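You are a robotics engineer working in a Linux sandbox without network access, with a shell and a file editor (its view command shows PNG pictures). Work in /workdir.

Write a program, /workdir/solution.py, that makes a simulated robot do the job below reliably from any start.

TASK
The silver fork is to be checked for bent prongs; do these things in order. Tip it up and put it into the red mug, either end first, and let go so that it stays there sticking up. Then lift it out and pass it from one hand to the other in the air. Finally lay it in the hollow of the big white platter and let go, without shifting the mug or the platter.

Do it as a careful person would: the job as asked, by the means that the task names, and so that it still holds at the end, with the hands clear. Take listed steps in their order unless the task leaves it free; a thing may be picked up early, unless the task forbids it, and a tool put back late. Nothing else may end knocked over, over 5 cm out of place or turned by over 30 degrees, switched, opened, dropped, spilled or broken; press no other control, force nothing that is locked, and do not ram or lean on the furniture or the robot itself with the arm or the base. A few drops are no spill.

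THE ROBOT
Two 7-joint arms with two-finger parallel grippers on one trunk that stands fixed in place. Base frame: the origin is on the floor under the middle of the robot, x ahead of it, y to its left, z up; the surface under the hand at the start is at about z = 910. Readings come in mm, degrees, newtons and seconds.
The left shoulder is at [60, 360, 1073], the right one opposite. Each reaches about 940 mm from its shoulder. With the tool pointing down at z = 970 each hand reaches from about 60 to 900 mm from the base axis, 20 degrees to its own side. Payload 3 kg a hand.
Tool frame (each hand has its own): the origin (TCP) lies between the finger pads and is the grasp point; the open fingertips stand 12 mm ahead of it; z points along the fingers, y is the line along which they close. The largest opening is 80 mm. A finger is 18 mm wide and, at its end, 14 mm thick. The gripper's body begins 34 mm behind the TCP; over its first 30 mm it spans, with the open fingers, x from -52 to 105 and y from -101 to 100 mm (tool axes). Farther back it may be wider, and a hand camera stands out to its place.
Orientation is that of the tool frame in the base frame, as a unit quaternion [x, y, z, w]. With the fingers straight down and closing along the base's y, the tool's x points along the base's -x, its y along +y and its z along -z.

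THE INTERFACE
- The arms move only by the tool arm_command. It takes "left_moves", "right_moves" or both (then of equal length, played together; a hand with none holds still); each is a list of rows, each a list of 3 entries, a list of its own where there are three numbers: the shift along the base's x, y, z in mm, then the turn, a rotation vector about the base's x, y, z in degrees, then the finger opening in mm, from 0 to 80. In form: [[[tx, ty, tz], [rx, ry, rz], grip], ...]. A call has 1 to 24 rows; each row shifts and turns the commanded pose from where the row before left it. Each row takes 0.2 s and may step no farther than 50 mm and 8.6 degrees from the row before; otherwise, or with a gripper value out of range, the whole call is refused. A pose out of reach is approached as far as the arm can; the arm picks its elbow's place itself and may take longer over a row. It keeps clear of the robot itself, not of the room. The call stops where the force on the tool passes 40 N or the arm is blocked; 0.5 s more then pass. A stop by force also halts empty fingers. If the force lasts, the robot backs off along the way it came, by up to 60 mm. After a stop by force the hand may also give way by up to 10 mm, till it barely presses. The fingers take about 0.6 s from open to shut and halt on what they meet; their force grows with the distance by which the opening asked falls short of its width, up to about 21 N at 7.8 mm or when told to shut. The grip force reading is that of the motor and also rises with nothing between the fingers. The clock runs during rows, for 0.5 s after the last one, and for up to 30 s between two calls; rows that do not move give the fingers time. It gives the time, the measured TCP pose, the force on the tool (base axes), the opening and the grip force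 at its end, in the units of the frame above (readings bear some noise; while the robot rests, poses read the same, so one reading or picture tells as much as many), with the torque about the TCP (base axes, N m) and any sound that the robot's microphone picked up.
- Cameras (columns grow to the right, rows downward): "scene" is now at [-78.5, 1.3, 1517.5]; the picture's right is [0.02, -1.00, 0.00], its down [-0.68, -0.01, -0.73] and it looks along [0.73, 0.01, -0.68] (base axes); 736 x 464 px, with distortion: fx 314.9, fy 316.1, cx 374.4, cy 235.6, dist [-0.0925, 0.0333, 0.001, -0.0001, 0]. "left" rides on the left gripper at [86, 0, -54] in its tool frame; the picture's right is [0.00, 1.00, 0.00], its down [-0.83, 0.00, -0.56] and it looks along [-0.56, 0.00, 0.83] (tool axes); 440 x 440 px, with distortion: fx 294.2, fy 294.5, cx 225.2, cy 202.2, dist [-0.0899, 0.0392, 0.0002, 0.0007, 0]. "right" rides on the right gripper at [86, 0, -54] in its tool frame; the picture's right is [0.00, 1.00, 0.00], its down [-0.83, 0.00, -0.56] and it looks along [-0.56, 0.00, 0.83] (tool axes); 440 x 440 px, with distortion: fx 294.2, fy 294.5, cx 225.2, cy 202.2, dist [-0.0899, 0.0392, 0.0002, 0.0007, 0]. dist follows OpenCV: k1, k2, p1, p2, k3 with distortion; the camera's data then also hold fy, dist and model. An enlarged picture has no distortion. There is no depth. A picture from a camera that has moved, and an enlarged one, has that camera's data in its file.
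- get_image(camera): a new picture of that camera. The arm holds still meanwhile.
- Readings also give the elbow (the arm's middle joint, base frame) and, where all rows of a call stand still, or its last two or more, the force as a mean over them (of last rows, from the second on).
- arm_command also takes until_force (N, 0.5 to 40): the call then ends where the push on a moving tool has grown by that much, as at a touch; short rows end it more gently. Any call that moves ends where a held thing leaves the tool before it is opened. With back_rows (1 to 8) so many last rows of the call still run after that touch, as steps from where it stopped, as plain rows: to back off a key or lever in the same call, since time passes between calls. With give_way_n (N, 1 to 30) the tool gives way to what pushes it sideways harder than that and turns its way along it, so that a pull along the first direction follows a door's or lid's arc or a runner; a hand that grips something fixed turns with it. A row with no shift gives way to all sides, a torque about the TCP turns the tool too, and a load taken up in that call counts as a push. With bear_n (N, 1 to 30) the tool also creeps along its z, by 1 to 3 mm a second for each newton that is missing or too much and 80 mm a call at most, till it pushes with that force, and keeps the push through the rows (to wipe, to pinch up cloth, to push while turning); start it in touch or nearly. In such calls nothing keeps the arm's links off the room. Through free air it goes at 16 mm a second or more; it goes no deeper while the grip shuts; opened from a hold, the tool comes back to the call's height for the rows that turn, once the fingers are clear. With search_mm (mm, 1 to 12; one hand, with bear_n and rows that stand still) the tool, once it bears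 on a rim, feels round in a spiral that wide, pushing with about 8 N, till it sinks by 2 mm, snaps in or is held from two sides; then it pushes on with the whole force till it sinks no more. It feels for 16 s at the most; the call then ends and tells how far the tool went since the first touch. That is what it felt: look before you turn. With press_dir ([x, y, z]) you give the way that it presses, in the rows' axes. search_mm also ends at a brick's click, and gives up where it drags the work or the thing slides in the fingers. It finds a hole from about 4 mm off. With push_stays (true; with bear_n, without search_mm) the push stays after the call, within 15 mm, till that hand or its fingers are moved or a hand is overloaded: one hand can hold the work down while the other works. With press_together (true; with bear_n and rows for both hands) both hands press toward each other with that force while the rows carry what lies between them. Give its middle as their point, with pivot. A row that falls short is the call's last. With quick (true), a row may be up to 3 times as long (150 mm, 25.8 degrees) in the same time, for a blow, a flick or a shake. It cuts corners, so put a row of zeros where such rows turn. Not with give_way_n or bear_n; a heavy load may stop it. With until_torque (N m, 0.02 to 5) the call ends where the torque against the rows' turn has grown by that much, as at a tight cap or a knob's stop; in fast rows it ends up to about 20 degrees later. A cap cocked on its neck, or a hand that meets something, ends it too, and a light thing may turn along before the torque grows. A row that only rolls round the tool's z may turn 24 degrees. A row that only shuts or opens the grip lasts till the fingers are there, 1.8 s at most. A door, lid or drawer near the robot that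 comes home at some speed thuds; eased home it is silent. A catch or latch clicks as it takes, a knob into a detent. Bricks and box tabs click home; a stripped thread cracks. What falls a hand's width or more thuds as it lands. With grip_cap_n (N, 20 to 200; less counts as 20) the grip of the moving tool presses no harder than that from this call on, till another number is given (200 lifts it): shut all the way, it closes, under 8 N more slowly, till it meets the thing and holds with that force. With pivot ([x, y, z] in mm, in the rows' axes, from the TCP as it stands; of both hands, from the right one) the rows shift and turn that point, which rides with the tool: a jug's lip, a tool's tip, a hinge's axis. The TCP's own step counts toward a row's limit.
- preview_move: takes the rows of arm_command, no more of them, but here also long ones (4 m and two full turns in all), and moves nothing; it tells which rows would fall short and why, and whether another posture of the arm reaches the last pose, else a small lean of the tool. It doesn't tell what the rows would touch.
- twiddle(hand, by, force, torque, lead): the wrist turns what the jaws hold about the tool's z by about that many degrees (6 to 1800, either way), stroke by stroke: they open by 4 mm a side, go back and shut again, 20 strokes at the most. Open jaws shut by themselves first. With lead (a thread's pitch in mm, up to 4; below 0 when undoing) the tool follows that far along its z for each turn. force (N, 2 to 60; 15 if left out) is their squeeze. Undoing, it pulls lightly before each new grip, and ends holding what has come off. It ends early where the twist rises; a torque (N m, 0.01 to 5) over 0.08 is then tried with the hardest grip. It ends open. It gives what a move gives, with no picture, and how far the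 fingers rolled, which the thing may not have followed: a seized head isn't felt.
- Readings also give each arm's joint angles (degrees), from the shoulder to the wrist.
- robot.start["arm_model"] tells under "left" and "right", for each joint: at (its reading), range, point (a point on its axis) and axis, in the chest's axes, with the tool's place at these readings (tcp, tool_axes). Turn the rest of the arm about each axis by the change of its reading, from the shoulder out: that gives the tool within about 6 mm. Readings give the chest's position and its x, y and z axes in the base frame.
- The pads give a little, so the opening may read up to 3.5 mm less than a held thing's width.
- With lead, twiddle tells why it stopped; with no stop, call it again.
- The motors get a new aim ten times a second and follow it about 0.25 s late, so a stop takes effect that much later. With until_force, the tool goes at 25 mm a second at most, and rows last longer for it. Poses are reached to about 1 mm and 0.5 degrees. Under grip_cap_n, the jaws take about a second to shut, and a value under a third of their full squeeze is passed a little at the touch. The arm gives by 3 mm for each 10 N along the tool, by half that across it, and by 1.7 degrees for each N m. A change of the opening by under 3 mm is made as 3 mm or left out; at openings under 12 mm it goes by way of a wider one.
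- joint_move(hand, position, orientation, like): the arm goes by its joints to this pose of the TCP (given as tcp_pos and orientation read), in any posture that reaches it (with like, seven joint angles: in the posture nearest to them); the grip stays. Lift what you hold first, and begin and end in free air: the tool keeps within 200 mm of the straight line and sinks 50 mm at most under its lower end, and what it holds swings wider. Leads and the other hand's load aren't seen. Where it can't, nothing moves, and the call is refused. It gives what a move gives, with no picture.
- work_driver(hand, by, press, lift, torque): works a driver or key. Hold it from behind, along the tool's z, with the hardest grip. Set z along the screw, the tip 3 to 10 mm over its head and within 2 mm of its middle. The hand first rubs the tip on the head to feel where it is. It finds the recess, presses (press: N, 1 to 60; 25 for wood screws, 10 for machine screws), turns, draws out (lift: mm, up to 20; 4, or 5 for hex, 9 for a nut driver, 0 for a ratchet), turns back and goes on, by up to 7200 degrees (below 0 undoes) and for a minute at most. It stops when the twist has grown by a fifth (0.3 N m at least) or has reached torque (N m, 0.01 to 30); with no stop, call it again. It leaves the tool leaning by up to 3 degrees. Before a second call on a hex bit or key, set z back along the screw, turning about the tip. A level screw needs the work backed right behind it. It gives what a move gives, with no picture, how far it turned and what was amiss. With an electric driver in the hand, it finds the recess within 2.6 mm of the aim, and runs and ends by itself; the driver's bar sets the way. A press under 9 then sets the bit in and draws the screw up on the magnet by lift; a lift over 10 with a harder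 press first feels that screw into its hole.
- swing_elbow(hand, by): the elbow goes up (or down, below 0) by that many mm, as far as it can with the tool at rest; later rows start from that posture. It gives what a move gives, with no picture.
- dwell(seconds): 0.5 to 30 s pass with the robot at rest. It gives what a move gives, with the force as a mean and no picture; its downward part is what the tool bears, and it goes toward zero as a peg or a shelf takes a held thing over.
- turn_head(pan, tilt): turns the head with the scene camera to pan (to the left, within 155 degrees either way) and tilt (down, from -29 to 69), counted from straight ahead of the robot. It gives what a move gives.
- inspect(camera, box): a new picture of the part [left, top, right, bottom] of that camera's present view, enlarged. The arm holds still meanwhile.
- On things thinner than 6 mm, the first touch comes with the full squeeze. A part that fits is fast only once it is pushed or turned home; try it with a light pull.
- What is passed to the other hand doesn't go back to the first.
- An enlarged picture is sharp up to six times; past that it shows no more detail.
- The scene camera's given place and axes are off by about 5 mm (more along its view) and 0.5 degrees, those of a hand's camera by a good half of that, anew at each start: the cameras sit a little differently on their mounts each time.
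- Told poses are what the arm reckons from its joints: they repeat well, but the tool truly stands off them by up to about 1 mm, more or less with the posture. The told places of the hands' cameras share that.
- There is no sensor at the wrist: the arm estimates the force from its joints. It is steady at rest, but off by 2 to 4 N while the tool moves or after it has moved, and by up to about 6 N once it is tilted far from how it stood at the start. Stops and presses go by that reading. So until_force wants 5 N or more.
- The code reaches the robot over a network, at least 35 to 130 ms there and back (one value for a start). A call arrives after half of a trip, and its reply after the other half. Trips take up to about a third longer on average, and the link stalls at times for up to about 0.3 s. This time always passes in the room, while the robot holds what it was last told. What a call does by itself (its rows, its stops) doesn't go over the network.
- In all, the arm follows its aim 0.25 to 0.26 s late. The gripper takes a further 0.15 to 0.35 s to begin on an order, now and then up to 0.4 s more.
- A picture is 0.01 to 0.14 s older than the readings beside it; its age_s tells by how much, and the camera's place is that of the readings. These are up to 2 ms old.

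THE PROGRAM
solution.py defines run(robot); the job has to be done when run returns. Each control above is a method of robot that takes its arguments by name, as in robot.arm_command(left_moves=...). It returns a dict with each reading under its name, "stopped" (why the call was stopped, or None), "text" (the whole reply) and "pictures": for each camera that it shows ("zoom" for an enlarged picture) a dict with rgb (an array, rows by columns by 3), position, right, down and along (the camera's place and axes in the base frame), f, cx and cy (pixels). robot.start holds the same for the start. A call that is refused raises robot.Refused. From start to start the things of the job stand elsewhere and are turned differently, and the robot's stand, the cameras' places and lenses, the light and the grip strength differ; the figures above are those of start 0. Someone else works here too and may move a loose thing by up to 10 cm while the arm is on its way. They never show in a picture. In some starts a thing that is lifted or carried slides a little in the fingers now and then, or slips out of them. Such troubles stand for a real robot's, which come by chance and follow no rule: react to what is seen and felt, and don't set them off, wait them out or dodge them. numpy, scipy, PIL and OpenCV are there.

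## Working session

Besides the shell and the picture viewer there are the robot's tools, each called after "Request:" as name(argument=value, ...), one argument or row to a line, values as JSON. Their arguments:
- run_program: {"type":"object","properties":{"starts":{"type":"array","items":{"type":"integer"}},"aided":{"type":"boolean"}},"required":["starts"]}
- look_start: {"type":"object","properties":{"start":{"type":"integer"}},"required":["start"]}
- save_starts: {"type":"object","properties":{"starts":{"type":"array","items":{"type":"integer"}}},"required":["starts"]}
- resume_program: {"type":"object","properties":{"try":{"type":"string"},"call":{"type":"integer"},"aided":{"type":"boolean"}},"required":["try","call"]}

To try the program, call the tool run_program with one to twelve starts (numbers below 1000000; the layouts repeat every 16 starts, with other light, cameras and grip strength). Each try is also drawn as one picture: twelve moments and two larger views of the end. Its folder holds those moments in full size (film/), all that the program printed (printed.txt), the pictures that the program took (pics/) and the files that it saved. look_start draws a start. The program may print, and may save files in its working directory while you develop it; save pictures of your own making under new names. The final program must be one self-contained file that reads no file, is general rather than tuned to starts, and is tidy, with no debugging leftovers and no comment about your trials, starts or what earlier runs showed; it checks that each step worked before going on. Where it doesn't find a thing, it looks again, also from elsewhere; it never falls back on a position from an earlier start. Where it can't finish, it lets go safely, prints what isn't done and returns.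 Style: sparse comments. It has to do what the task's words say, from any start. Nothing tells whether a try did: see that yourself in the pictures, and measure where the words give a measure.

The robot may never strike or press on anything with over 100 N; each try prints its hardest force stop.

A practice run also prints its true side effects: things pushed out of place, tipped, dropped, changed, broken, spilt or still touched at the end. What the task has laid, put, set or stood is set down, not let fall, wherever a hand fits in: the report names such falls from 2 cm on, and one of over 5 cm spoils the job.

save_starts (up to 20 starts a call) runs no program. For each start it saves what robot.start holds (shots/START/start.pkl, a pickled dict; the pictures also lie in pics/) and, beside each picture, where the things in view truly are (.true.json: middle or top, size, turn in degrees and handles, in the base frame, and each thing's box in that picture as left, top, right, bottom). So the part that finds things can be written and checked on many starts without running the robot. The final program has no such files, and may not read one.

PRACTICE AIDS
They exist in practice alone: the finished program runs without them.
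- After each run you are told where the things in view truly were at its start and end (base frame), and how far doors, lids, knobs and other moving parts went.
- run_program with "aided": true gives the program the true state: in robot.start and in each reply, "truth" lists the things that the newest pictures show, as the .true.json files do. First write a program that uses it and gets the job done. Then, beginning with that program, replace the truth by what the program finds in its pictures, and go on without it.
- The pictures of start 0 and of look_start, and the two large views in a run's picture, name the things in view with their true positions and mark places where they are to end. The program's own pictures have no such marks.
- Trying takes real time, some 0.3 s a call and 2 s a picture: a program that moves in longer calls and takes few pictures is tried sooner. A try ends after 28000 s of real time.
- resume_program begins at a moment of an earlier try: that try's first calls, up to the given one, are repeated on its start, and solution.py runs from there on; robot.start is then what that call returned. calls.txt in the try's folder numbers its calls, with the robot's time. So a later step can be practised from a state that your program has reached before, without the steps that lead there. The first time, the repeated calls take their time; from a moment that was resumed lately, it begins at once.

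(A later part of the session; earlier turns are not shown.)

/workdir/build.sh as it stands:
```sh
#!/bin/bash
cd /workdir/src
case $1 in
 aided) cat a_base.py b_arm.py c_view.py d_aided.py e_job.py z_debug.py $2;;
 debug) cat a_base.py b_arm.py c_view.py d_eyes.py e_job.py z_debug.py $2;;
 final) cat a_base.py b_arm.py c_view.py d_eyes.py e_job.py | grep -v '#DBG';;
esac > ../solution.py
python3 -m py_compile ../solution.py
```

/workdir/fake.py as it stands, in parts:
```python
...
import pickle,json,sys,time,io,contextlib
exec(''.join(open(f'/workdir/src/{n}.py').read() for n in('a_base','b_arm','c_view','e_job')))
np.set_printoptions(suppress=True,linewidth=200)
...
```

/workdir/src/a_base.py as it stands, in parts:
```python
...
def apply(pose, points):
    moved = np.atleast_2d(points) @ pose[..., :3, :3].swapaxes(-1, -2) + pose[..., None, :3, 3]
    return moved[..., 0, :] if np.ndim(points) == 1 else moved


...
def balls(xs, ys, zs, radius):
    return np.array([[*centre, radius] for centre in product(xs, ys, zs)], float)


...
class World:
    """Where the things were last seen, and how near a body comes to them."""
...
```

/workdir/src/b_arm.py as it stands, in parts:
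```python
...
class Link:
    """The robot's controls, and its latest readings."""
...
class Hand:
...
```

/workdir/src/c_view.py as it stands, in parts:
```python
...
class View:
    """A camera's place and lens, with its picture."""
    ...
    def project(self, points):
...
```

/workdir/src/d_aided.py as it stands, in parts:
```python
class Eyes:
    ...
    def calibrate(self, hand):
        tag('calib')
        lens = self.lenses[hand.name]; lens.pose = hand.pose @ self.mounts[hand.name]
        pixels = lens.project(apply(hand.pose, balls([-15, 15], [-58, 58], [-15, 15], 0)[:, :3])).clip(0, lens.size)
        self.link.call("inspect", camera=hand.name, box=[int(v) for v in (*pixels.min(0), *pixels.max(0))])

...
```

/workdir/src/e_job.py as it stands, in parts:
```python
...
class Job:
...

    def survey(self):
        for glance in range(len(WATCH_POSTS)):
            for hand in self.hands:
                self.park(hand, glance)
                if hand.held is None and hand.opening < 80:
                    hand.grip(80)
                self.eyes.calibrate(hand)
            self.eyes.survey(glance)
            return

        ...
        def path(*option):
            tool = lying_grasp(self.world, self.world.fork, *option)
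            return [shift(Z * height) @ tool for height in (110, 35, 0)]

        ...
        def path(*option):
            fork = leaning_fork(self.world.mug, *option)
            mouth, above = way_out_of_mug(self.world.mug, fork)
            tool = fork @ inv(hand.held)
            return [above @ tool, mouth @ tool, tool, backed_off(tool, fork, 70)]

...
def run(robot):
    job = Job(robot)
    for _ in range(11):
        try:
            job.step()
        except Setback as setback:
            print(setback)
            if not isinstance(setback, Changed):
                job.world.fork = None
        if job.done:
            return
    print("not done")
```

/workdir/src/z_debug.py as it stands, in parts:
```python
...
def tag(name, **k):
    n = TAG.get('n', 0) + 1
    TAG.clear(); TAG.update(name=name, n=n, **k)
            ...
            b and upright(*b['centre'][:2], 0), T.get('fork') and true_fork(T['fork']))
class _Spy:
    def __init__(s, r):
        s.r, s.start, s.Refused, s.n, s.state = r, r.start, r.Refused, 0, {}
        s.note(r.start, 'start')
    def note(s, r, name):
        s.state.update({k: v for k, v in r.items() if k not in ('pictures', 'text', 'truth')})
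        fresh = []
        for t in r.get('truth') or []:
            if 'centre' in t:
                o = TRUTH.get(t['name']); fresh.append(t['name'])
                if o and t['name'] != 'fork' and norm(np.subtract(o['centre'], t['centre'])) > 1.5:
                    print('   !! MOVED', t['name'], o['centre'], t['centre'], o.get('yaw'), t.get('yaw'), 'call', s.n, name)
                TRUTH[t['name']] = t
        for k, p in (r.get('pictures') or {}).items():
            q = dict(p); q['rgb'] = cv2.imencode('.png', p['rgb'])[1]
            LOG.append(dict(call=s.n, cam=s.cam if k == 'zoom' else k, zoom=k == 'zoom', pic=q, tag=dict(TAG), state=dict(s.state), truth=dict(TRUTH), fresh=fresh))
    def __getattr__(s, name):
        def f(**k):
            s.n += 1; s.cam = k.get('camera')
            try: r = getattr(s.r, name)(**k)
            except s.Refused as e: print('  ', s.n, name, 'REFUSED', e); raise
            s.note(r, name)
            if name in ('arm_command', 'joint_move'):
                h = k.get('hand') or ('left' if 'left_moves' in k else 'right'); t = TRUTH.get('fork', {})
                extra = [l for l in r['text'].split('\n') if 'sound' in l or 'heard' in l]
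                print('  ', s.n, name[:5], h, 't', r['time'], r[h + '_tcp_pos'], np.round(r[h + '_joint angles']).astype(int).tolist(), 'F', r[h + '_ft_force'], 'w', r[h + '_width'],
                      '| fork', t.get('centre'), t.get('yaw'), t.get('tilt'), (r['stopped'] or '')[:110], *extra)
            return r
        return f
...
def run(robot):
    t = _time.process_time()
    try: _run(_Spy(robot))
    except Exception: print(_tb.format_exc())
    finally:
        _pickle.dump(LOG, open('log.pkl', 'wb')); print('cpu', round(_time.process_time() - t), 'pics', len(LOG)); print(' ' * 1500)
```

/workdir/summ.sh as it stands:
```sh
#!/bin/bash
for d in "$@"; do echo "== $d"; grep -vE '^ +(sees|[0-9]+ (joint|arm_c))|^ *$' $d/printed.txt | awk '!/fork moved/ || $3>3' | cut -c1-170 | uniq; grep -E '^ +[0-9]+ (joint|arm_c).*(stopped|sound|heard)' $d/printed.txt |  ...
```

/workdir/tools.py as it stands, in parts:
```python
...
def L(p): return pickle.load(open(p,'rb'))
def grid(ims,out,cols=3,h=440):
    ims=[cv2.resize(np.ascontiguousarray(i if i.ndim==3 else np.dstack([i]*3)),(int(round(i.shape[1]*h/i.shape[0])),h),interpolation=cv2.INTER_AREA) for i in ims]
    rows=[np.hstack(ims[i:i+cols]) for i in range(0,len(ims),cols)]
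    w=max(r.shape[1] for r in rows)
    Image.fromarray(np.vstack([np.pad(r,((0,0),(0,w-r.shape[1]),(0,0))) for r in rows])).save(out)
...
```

```bash
cd /workdir; ./summ.sh runs/00[6-9]* runs/01[01]*
```

```text
== runs/006_start0
PLAN right pick up the fork (-42, 75, 0) 1.0 [23. 42. -9. 66. -1. 58. 26.]
the fork slipped out of the right hand
PLAN right pick up the fork (-20, 65, 0) 1.2 [ 27.  40. -13.  73.  -6.  46.  34.]
PLAN right stand the fork in the mug (165, 0, 12) 1.71 [  48.   20.   -6.  107. -116.   67.  -46.]
   fork moved 12.8 in fork frame [ 3.2 -4.1  5.5] [2.3 2.8 1.6]
PLAN right lift the fork out (-74, 0, 0) 0.74 [  40.   13.    0.   98.  -37.   55. -103.]
PASS [ 660. -150. 1091.] [-0.21  0.58 -0.79] [(-24, 76, 180)] 1.24 [  -0.   19.    6.   85.   35.   88. -110.] 27.74224204007119
PLAN left take the fork () 0.07 [ 34.  18.   2.  90.  29.  43. -50.]
   fork moved 8.3 in fork frame [-0.1 -1.2  0.3] [-4.8  4.7  0.3]
PLAN left lay the fork in the platter (0, 0) 0.21 [  10.   34.    5.   83.   -8.   50. -162.]
   fork moved 6.4 in fork frame [ 0.6  0.1 -2. ] [-3.1 -2.5  0.6]
cpu 26 pics 59
   23 arm_c right t 24.8 [824.1, -137.1, 1013.6] F [-1.8, -0.3, -0.6] w 0.0 | fork [856.0, -138.0, 921.0] -12.0 0 stopped in row 5 (right hand): the held thing left the tool; the commanded pose is now the measured one
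== runs/006_start1
PLAN right pick up the fork (-42, 55, 180) 0.17 [  8.  14.   4. 108.  38.  65.  69.]
PLAN right stand the fork in the mug (240, 0, 24) 3.15 [ -11.   22.   12.  101.  106.   65. -128.]
   fork moved 13.5 in fork frame [ 5.9 -1.   5.3] [ 0.2  3.9 -0.2]
PLAN right lift the fork out (-74, -20, 180) 2.67 [  6.  22.  -2.  83.  21.  63. -63.]
PASS [ 660.    0. 1088.] [-0.22  0.62 -0.76] [(-24, 62, 180)] 2.85 [10. 28.  3. 81. 59. 87. 70.] 22.291252169389672
PLAN left take the fork () 0.05 [ 28.  12.  -2.  90.  16.  63. -49.]
   fork moved 9.5 in fork frame [-0.9  1.   1.3] [ 5.   4.8 -0.1]
PLAN left lay the fork in the platter (36, 160) 1.97 [  12.   56.    6.   51.  -10.   46. -171.]
   fork moved 10.8 in fork frame [3.1 0.5 0.4] [-0.2 -6.2 -0.1]
   fork moved 5.4 in fork frame [ 0.2 -0.6 -1.3] [ 0.6 -2.4  0.1]
cpu 18 pics 53
== runs/006_start10
PLAN right pick up the fork (-42, 55, 180) 0.06 [ 43.  23.  -2.  93. -28.  86. -49.]
the fork slipped out of the right hand
PLAN right pick up the fork (-42, 55, 180) 0.07 [ 45.  26.  -2.  88. -27.  88. -48.]
PLAN right stand the fork in the mug (120, 180, 24) 1.16 [   6.   20.    8.   80.   24.   89. -109.]
   fork moved 16.8 in fork frame [-0.6 -1.3 -4.3] [-6.9  7.1  0.2]
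   fork moved 7.3 in fork frame [ 6.1 -0.1  0.4] [-3.4  1.4 -1.4]
PLAN right lift the fork out (-74, 0, 180) 1.02 [ 34.  16.  -2.  89. -26.  79. -84.]
PASS [ 660.   50. 1059.] [ 0.    0.9  -0.44] [(-8, 128, 0)] 1.48 [ 17.  18.   1. 103.  75.  62.  67.] 40.51676611483112
PLAN left take the fork () 0.17 [  6.  13.   2. 107.  70.  71.  65.]
   fork moved 6.3 in fork frame [-0.2  0.6  1. ] [1.8 3.1 0.8]
PLAN left lay the fork in the platter (0, 180) 0.42 [17. 46. -9. 66. 48. 60. 93.]
   fork moved 14.5 in fork frame [ 1.7  0.  -0.1] [-0.  -8.3  0.9]
cpu 24 pics 66
   23 arm_c right t 20.6 [574.6, -43.4, 1033.6] F [-0.5, -1.3, -0.1] w 0.0 | fork [576.0, -56.0, 921.0] -83.0 0 stopped in row 7 (right hand): the held thing left the tool; the commanded pose is now the measured one
== runs/006_start12
PLAN right pick up the fork (-42, 55, 180) 0.22 [   9.   -6.    0.  142.  -44.   15. -121.]
   fork moved 94.3 in fork frame [ 5.5 80.8  0. ] [ 0.  -0.   7.8]
things moved while the right hand went to pick up the fork
PLAN right pick up the fork (-42, 55, 180) 0.15 [  14.   -1.    3.  136.  -42.   15. -125.]
PLAN right stand the fork in the mug (240, 0, 24) 3.62 [ -17.   25.    9.   96.  101.   72. -125.]
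   fork moved 6.8 in fork frame [ 0.3 -0.2 -1.9] [-0.   2.8 -0. ]
   fork moved 16.6 in fork frame [4.6 2.3 6.5] [-3.   4.6 -2.4]
PLAN right lift the fork out (-74, -20, 180) 3.24 [ -3.  27.  -0.  74.  22.  70. -73.]
PASS [ 660.    0. 1093.] [-0.2   0.55 -0.81] [(-24, 52, 180)] 3.3 [13. 26.  1. 80. 55. 85. 73.] 11.410297043703451
PLAN left take the fork () 0.06 [ 29.  16.  -3.  83.  12.  70. -46.]
   fork moved 7.4 in fork frame [-0.3  0.6  0.5] [ 5.5  4.1 -0.1]
PLAN left lay the fork in the platter (-18, -20) 1.81 [  22.   61.   -6.   46.  -10.   38. -155.]
   fork moved 8.4 in fork frame [ 0.2  0.3 -0.7] [-4.1 -4.5 -0.3]
the left hand fell short: None
cpu 19 pics 62
== runs/006_start3
Traceback (most recent call last):
  File "solution.py", line 923, in run
    try: _run(_Spy(robot))
         ~~~~^^^^^^^^^^^^^
  File "solution.py", line 858, in run
    job.step()
    ~~~~~~~~^^
  File "solution.py", line 831, in step
    if self.world.fork_in_mug():
       ~~~~~~~~~~~~~~~~~~~~~~^^
  File "solution.py", line 161, in fork_in_mug
    return (norm(low[:2] - self.mug[:2, 3]) < MUG_RADIUS + 5 and low[2] < COUNTER + 35
                           ~~~~~~~~^^^^^^^
TypeError: 'NoneType' object is not subscriptable
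cpu 1 pics 10
== runs/006_start8
PLAN right pick up the fork (-42, 55, 180) 1.07 [  27.   33.    1.   86.  -33.   35. -125.]
   fork moved 86.4 in fork frame [-82.7  21.3  -0.2] [-0. -0.  2.]
things moved while the right hand went to pick up the fork
PLAN right pick up the fork (-42, 55, 180) 1.07 [  37.   23.   -5.  101.  -35.   31. -119.]
PLAN right stand the fork in the mug (240, 0, 24) 1.16 [ -12.   24.   13.   99.  105.   64. -127.]
   fork moved 6.6 in fork frame [-3.9  0.6 -2.4] [-0.7  2.  -0.7]
   fork moved 15.1 in fork frame [ 5.4 -0.8  5.7] [0.9 4.7 0.7]
PLAN right lift the fork out (-74, -20, 180) 0.75 [  5.  23.  -1.  82.  21.  63. -62.]
PASS [ 660.    0. 1080.] [-0.25  0.7  -0.67] [(-24, 76, 180)] 0.93 [ 7. 30.  5. 83. 64. 89. 67.] 28.36185549514596
PLAN left take the fork () 0.05 [ 22.   9.   3.  98.  23.  54. -55.]
   fork moved 10.3 in fork frame [-0.7 -0.3 -1. ] [-3.9  5.3 -0.1]
PLAN left lay the fork in the platter (0, 0) 0.21 [  11.   32.    6.   85.   -9.   49. -159.]
   fork moved 3.8 in fork frame [-1.5 -0.2 -3. ] [-0.2  0.3 -0. ]
cpu 25 pics 57
== runs/01[01]*grep: runs/01[01]*/printed.txt: No such file or directory
grep: runs/01[01]*/printed.txt: No such file or directory
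```

```bash
cd /workdir; cat >> tools.py <<'EOF'
def load(run):
    log=L(f'/workdir/runs/{run}/log.pkl')
    for e in log: e['pic']['rgb']=cv2.imdecode(e['pic']['rgb'],1)
    return log
EOF
python3 -c "
from tools import *
log=load('006_start8')
ims=[]
for e in log[3:]:
    im=cv2.resize(e['pic']['rgb'],(240,200) if e['cam']=='scene' else (200,200),interpolation=cv2.INTER_AREA); cv2.putText(im,f\"{e['tag']['n']} {e['tag']['name']} {e['cam']}\",(2,12),0,.45,(255,255,0)); ims.append(im)
grid(ims,'tmp/a.png',9,200)"
```

```text
(no output)
```

View /workdir/tmp/a.png

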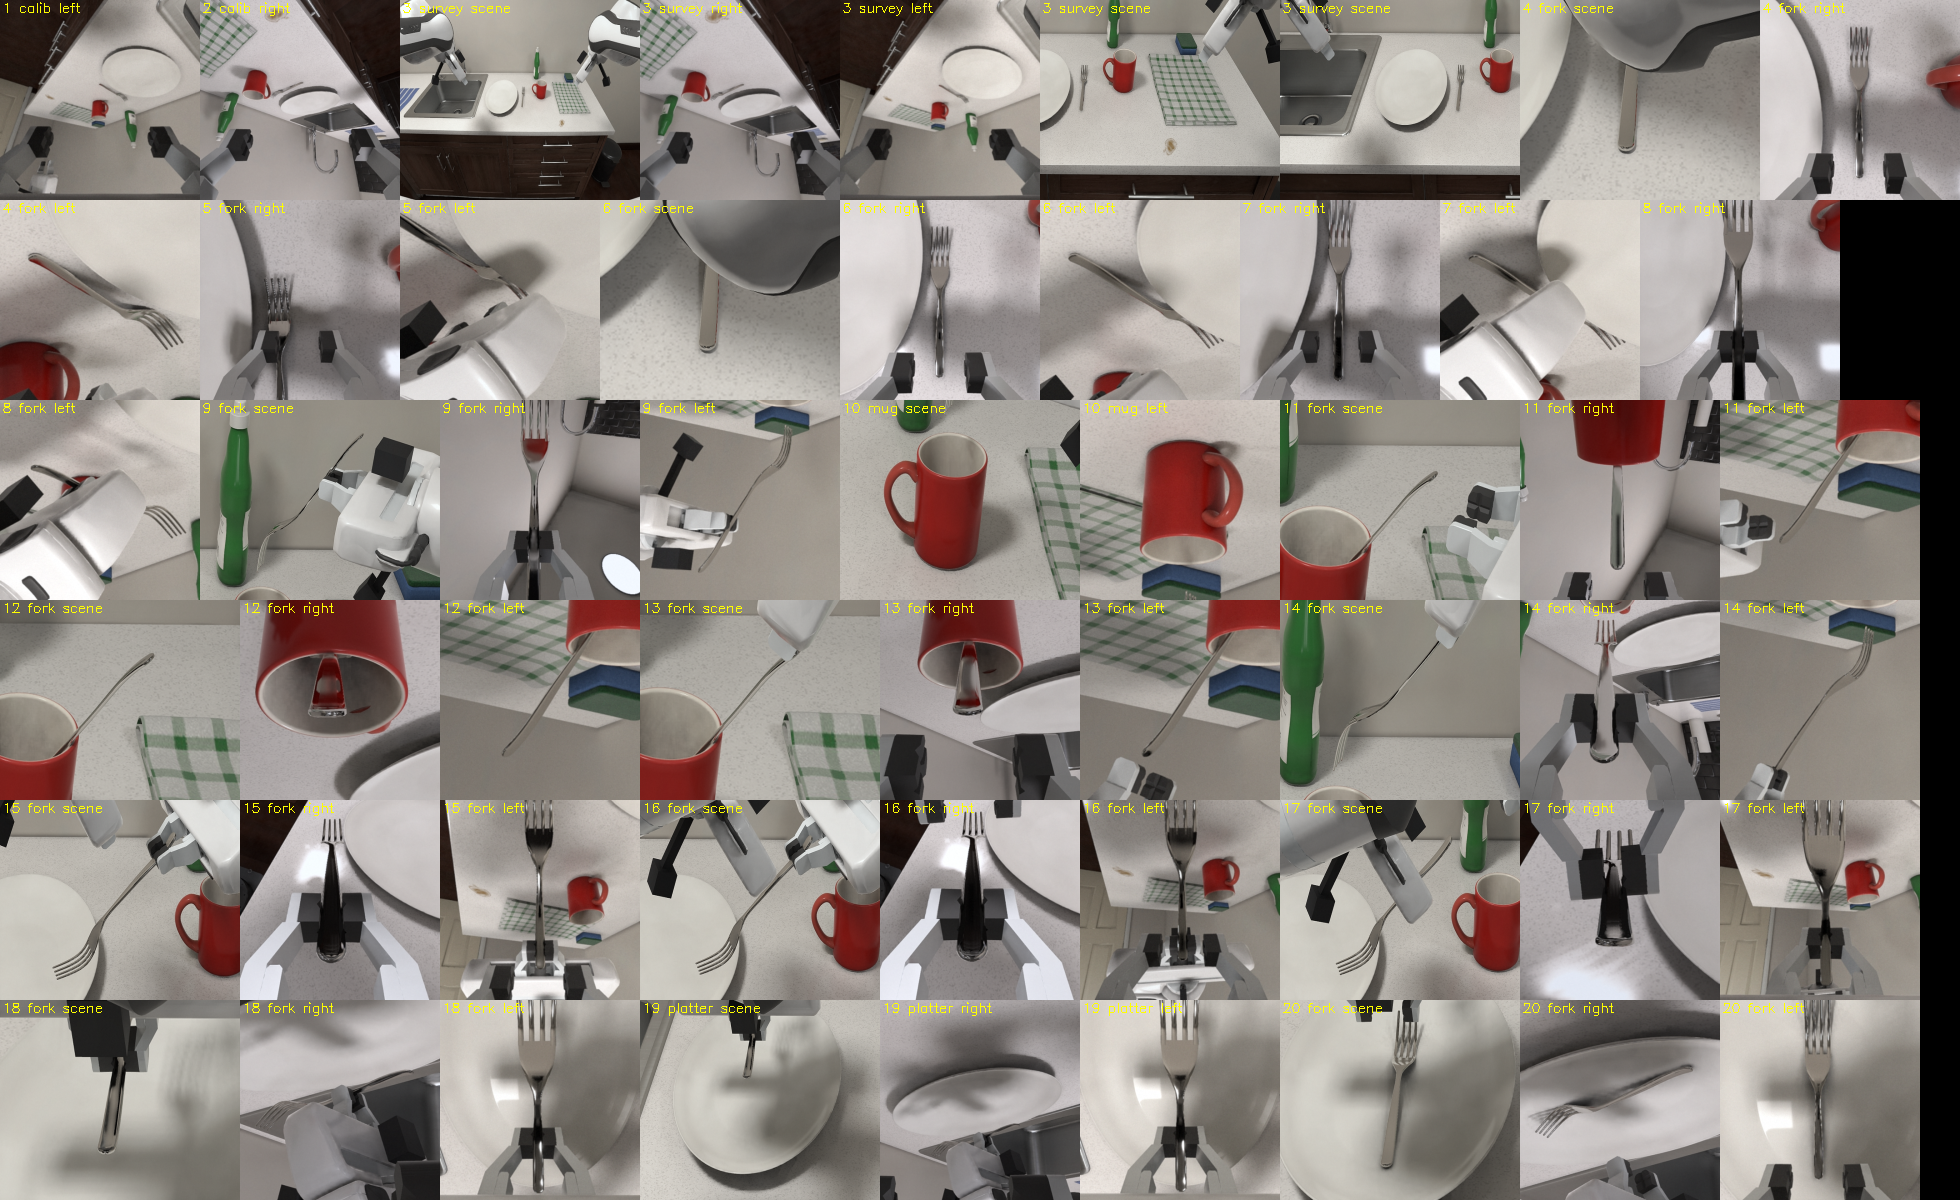

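```bash
cd /workdir; python3 - <<'EOF'
p='src/z_debug.py'; s=open(p).read()
s=s.replace("""            if 'centre' in t:
""","""            if 'top' in t and t['name'] == 'mug':
                a = np.radians(t['yaw']); t = dict(t, centre=np.round(np.add(t['top'], [18.7 * np.cos(a), 18.7 * np.sin(a), 40]), 1).tolist())
            if 'centre' in t and t['name'] not in fresh:
""").replace("print(' ' * 1500)","print('.\\n' * 0 + '_' * 1200)")
open(p,'w').write(s)
p='src/d_aided.py'; s=open(p).read()
a=s.index("        tag('calib')");b=s.index("    def survey")
s=s[:a]+"        pass\n\n"+s[b:]
open(p,'w').write(s)
p='src/e_job.py'; s=open(p).read()
s=s.replace("range(11)","range(14)")
open(p,'w').write(s)
EOF
./build.sh aided
cat > dev.py <<'EOF'
import sys,time,glob,os,json
from tools import L,grid,load,Image
for n in ('a_base','b_arm','c_view','d_eyes'):
    f=f'/workdir/src/{n}.py'
    if os.path.exists(f): exec(compile(''.join(l if '#DBG' not in l else '\n' for l in open(f)),f,'exec'))
_s=open('/workdir/src/z_debug.py').read(); exec(_s[:_s.index('class _Spy')])
def rig(state):
    class R: start=state
    w=World(); link=Link(R); hs={n:Hand(link,w,n) for n in('left','right')}; return link,w,hs
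EOF
python3 - <<'EOF'
from dev import *
ims=[]
for i,c in [(0,'right'),(2,'right'),(4,'right'),(7,'right'),(9,'right'),(13,'right')]:
    s=L(f'shots/{i}/start.pkl'); _,w,hs=rig(s); v=View(s['pictures'][c]); h=hs[c]
    print((inv(h.pose)@v.pose)[:3,3].round(1),v.focal,v.centre)
    im=cv2.resize(v.rgb,None,fx=4,fy=4,interpolation=cv2.INTER_CUBIC); im=(255*(im/255)**.6).astype(np.uint8)
    P=balls([-9,9],[-54,-40,40,54],[-6,12],0)[:,:3]
    for p in v.project(apply(h.pose,P)): cv2.circle(im,tuple(((p+.5)*4).astype(int)),3,(255,0,0),-1)
    y=int(v.centre[1]*4)
    ims.append(np.hstack([im[y+240:y+720,160:640],im[y+240:y+720,1150:1630]]))
grid(ims,'tmp/a.png',2,330)
EOF
```

```text
[ 86.5   0.3 -54. ] [294.2 294.5] [225.2 202.2]
[ 85.7  -0.  -54.4] [294.2 294.5] [225.2 202.2]
[ 86.3   0.1 -54.1] [294.2 294.5] [225.2 202.2]
[ 86.1   0.6 -54.4] [294.2 294.5] [225.2 202.2]
[ 86.6  -0.2 -54.1] [294.2 294.5] [225.2 202.2]
[ 86.5  -0.1 -54.3] [294.2 294.5] [225.2 202.2]
```

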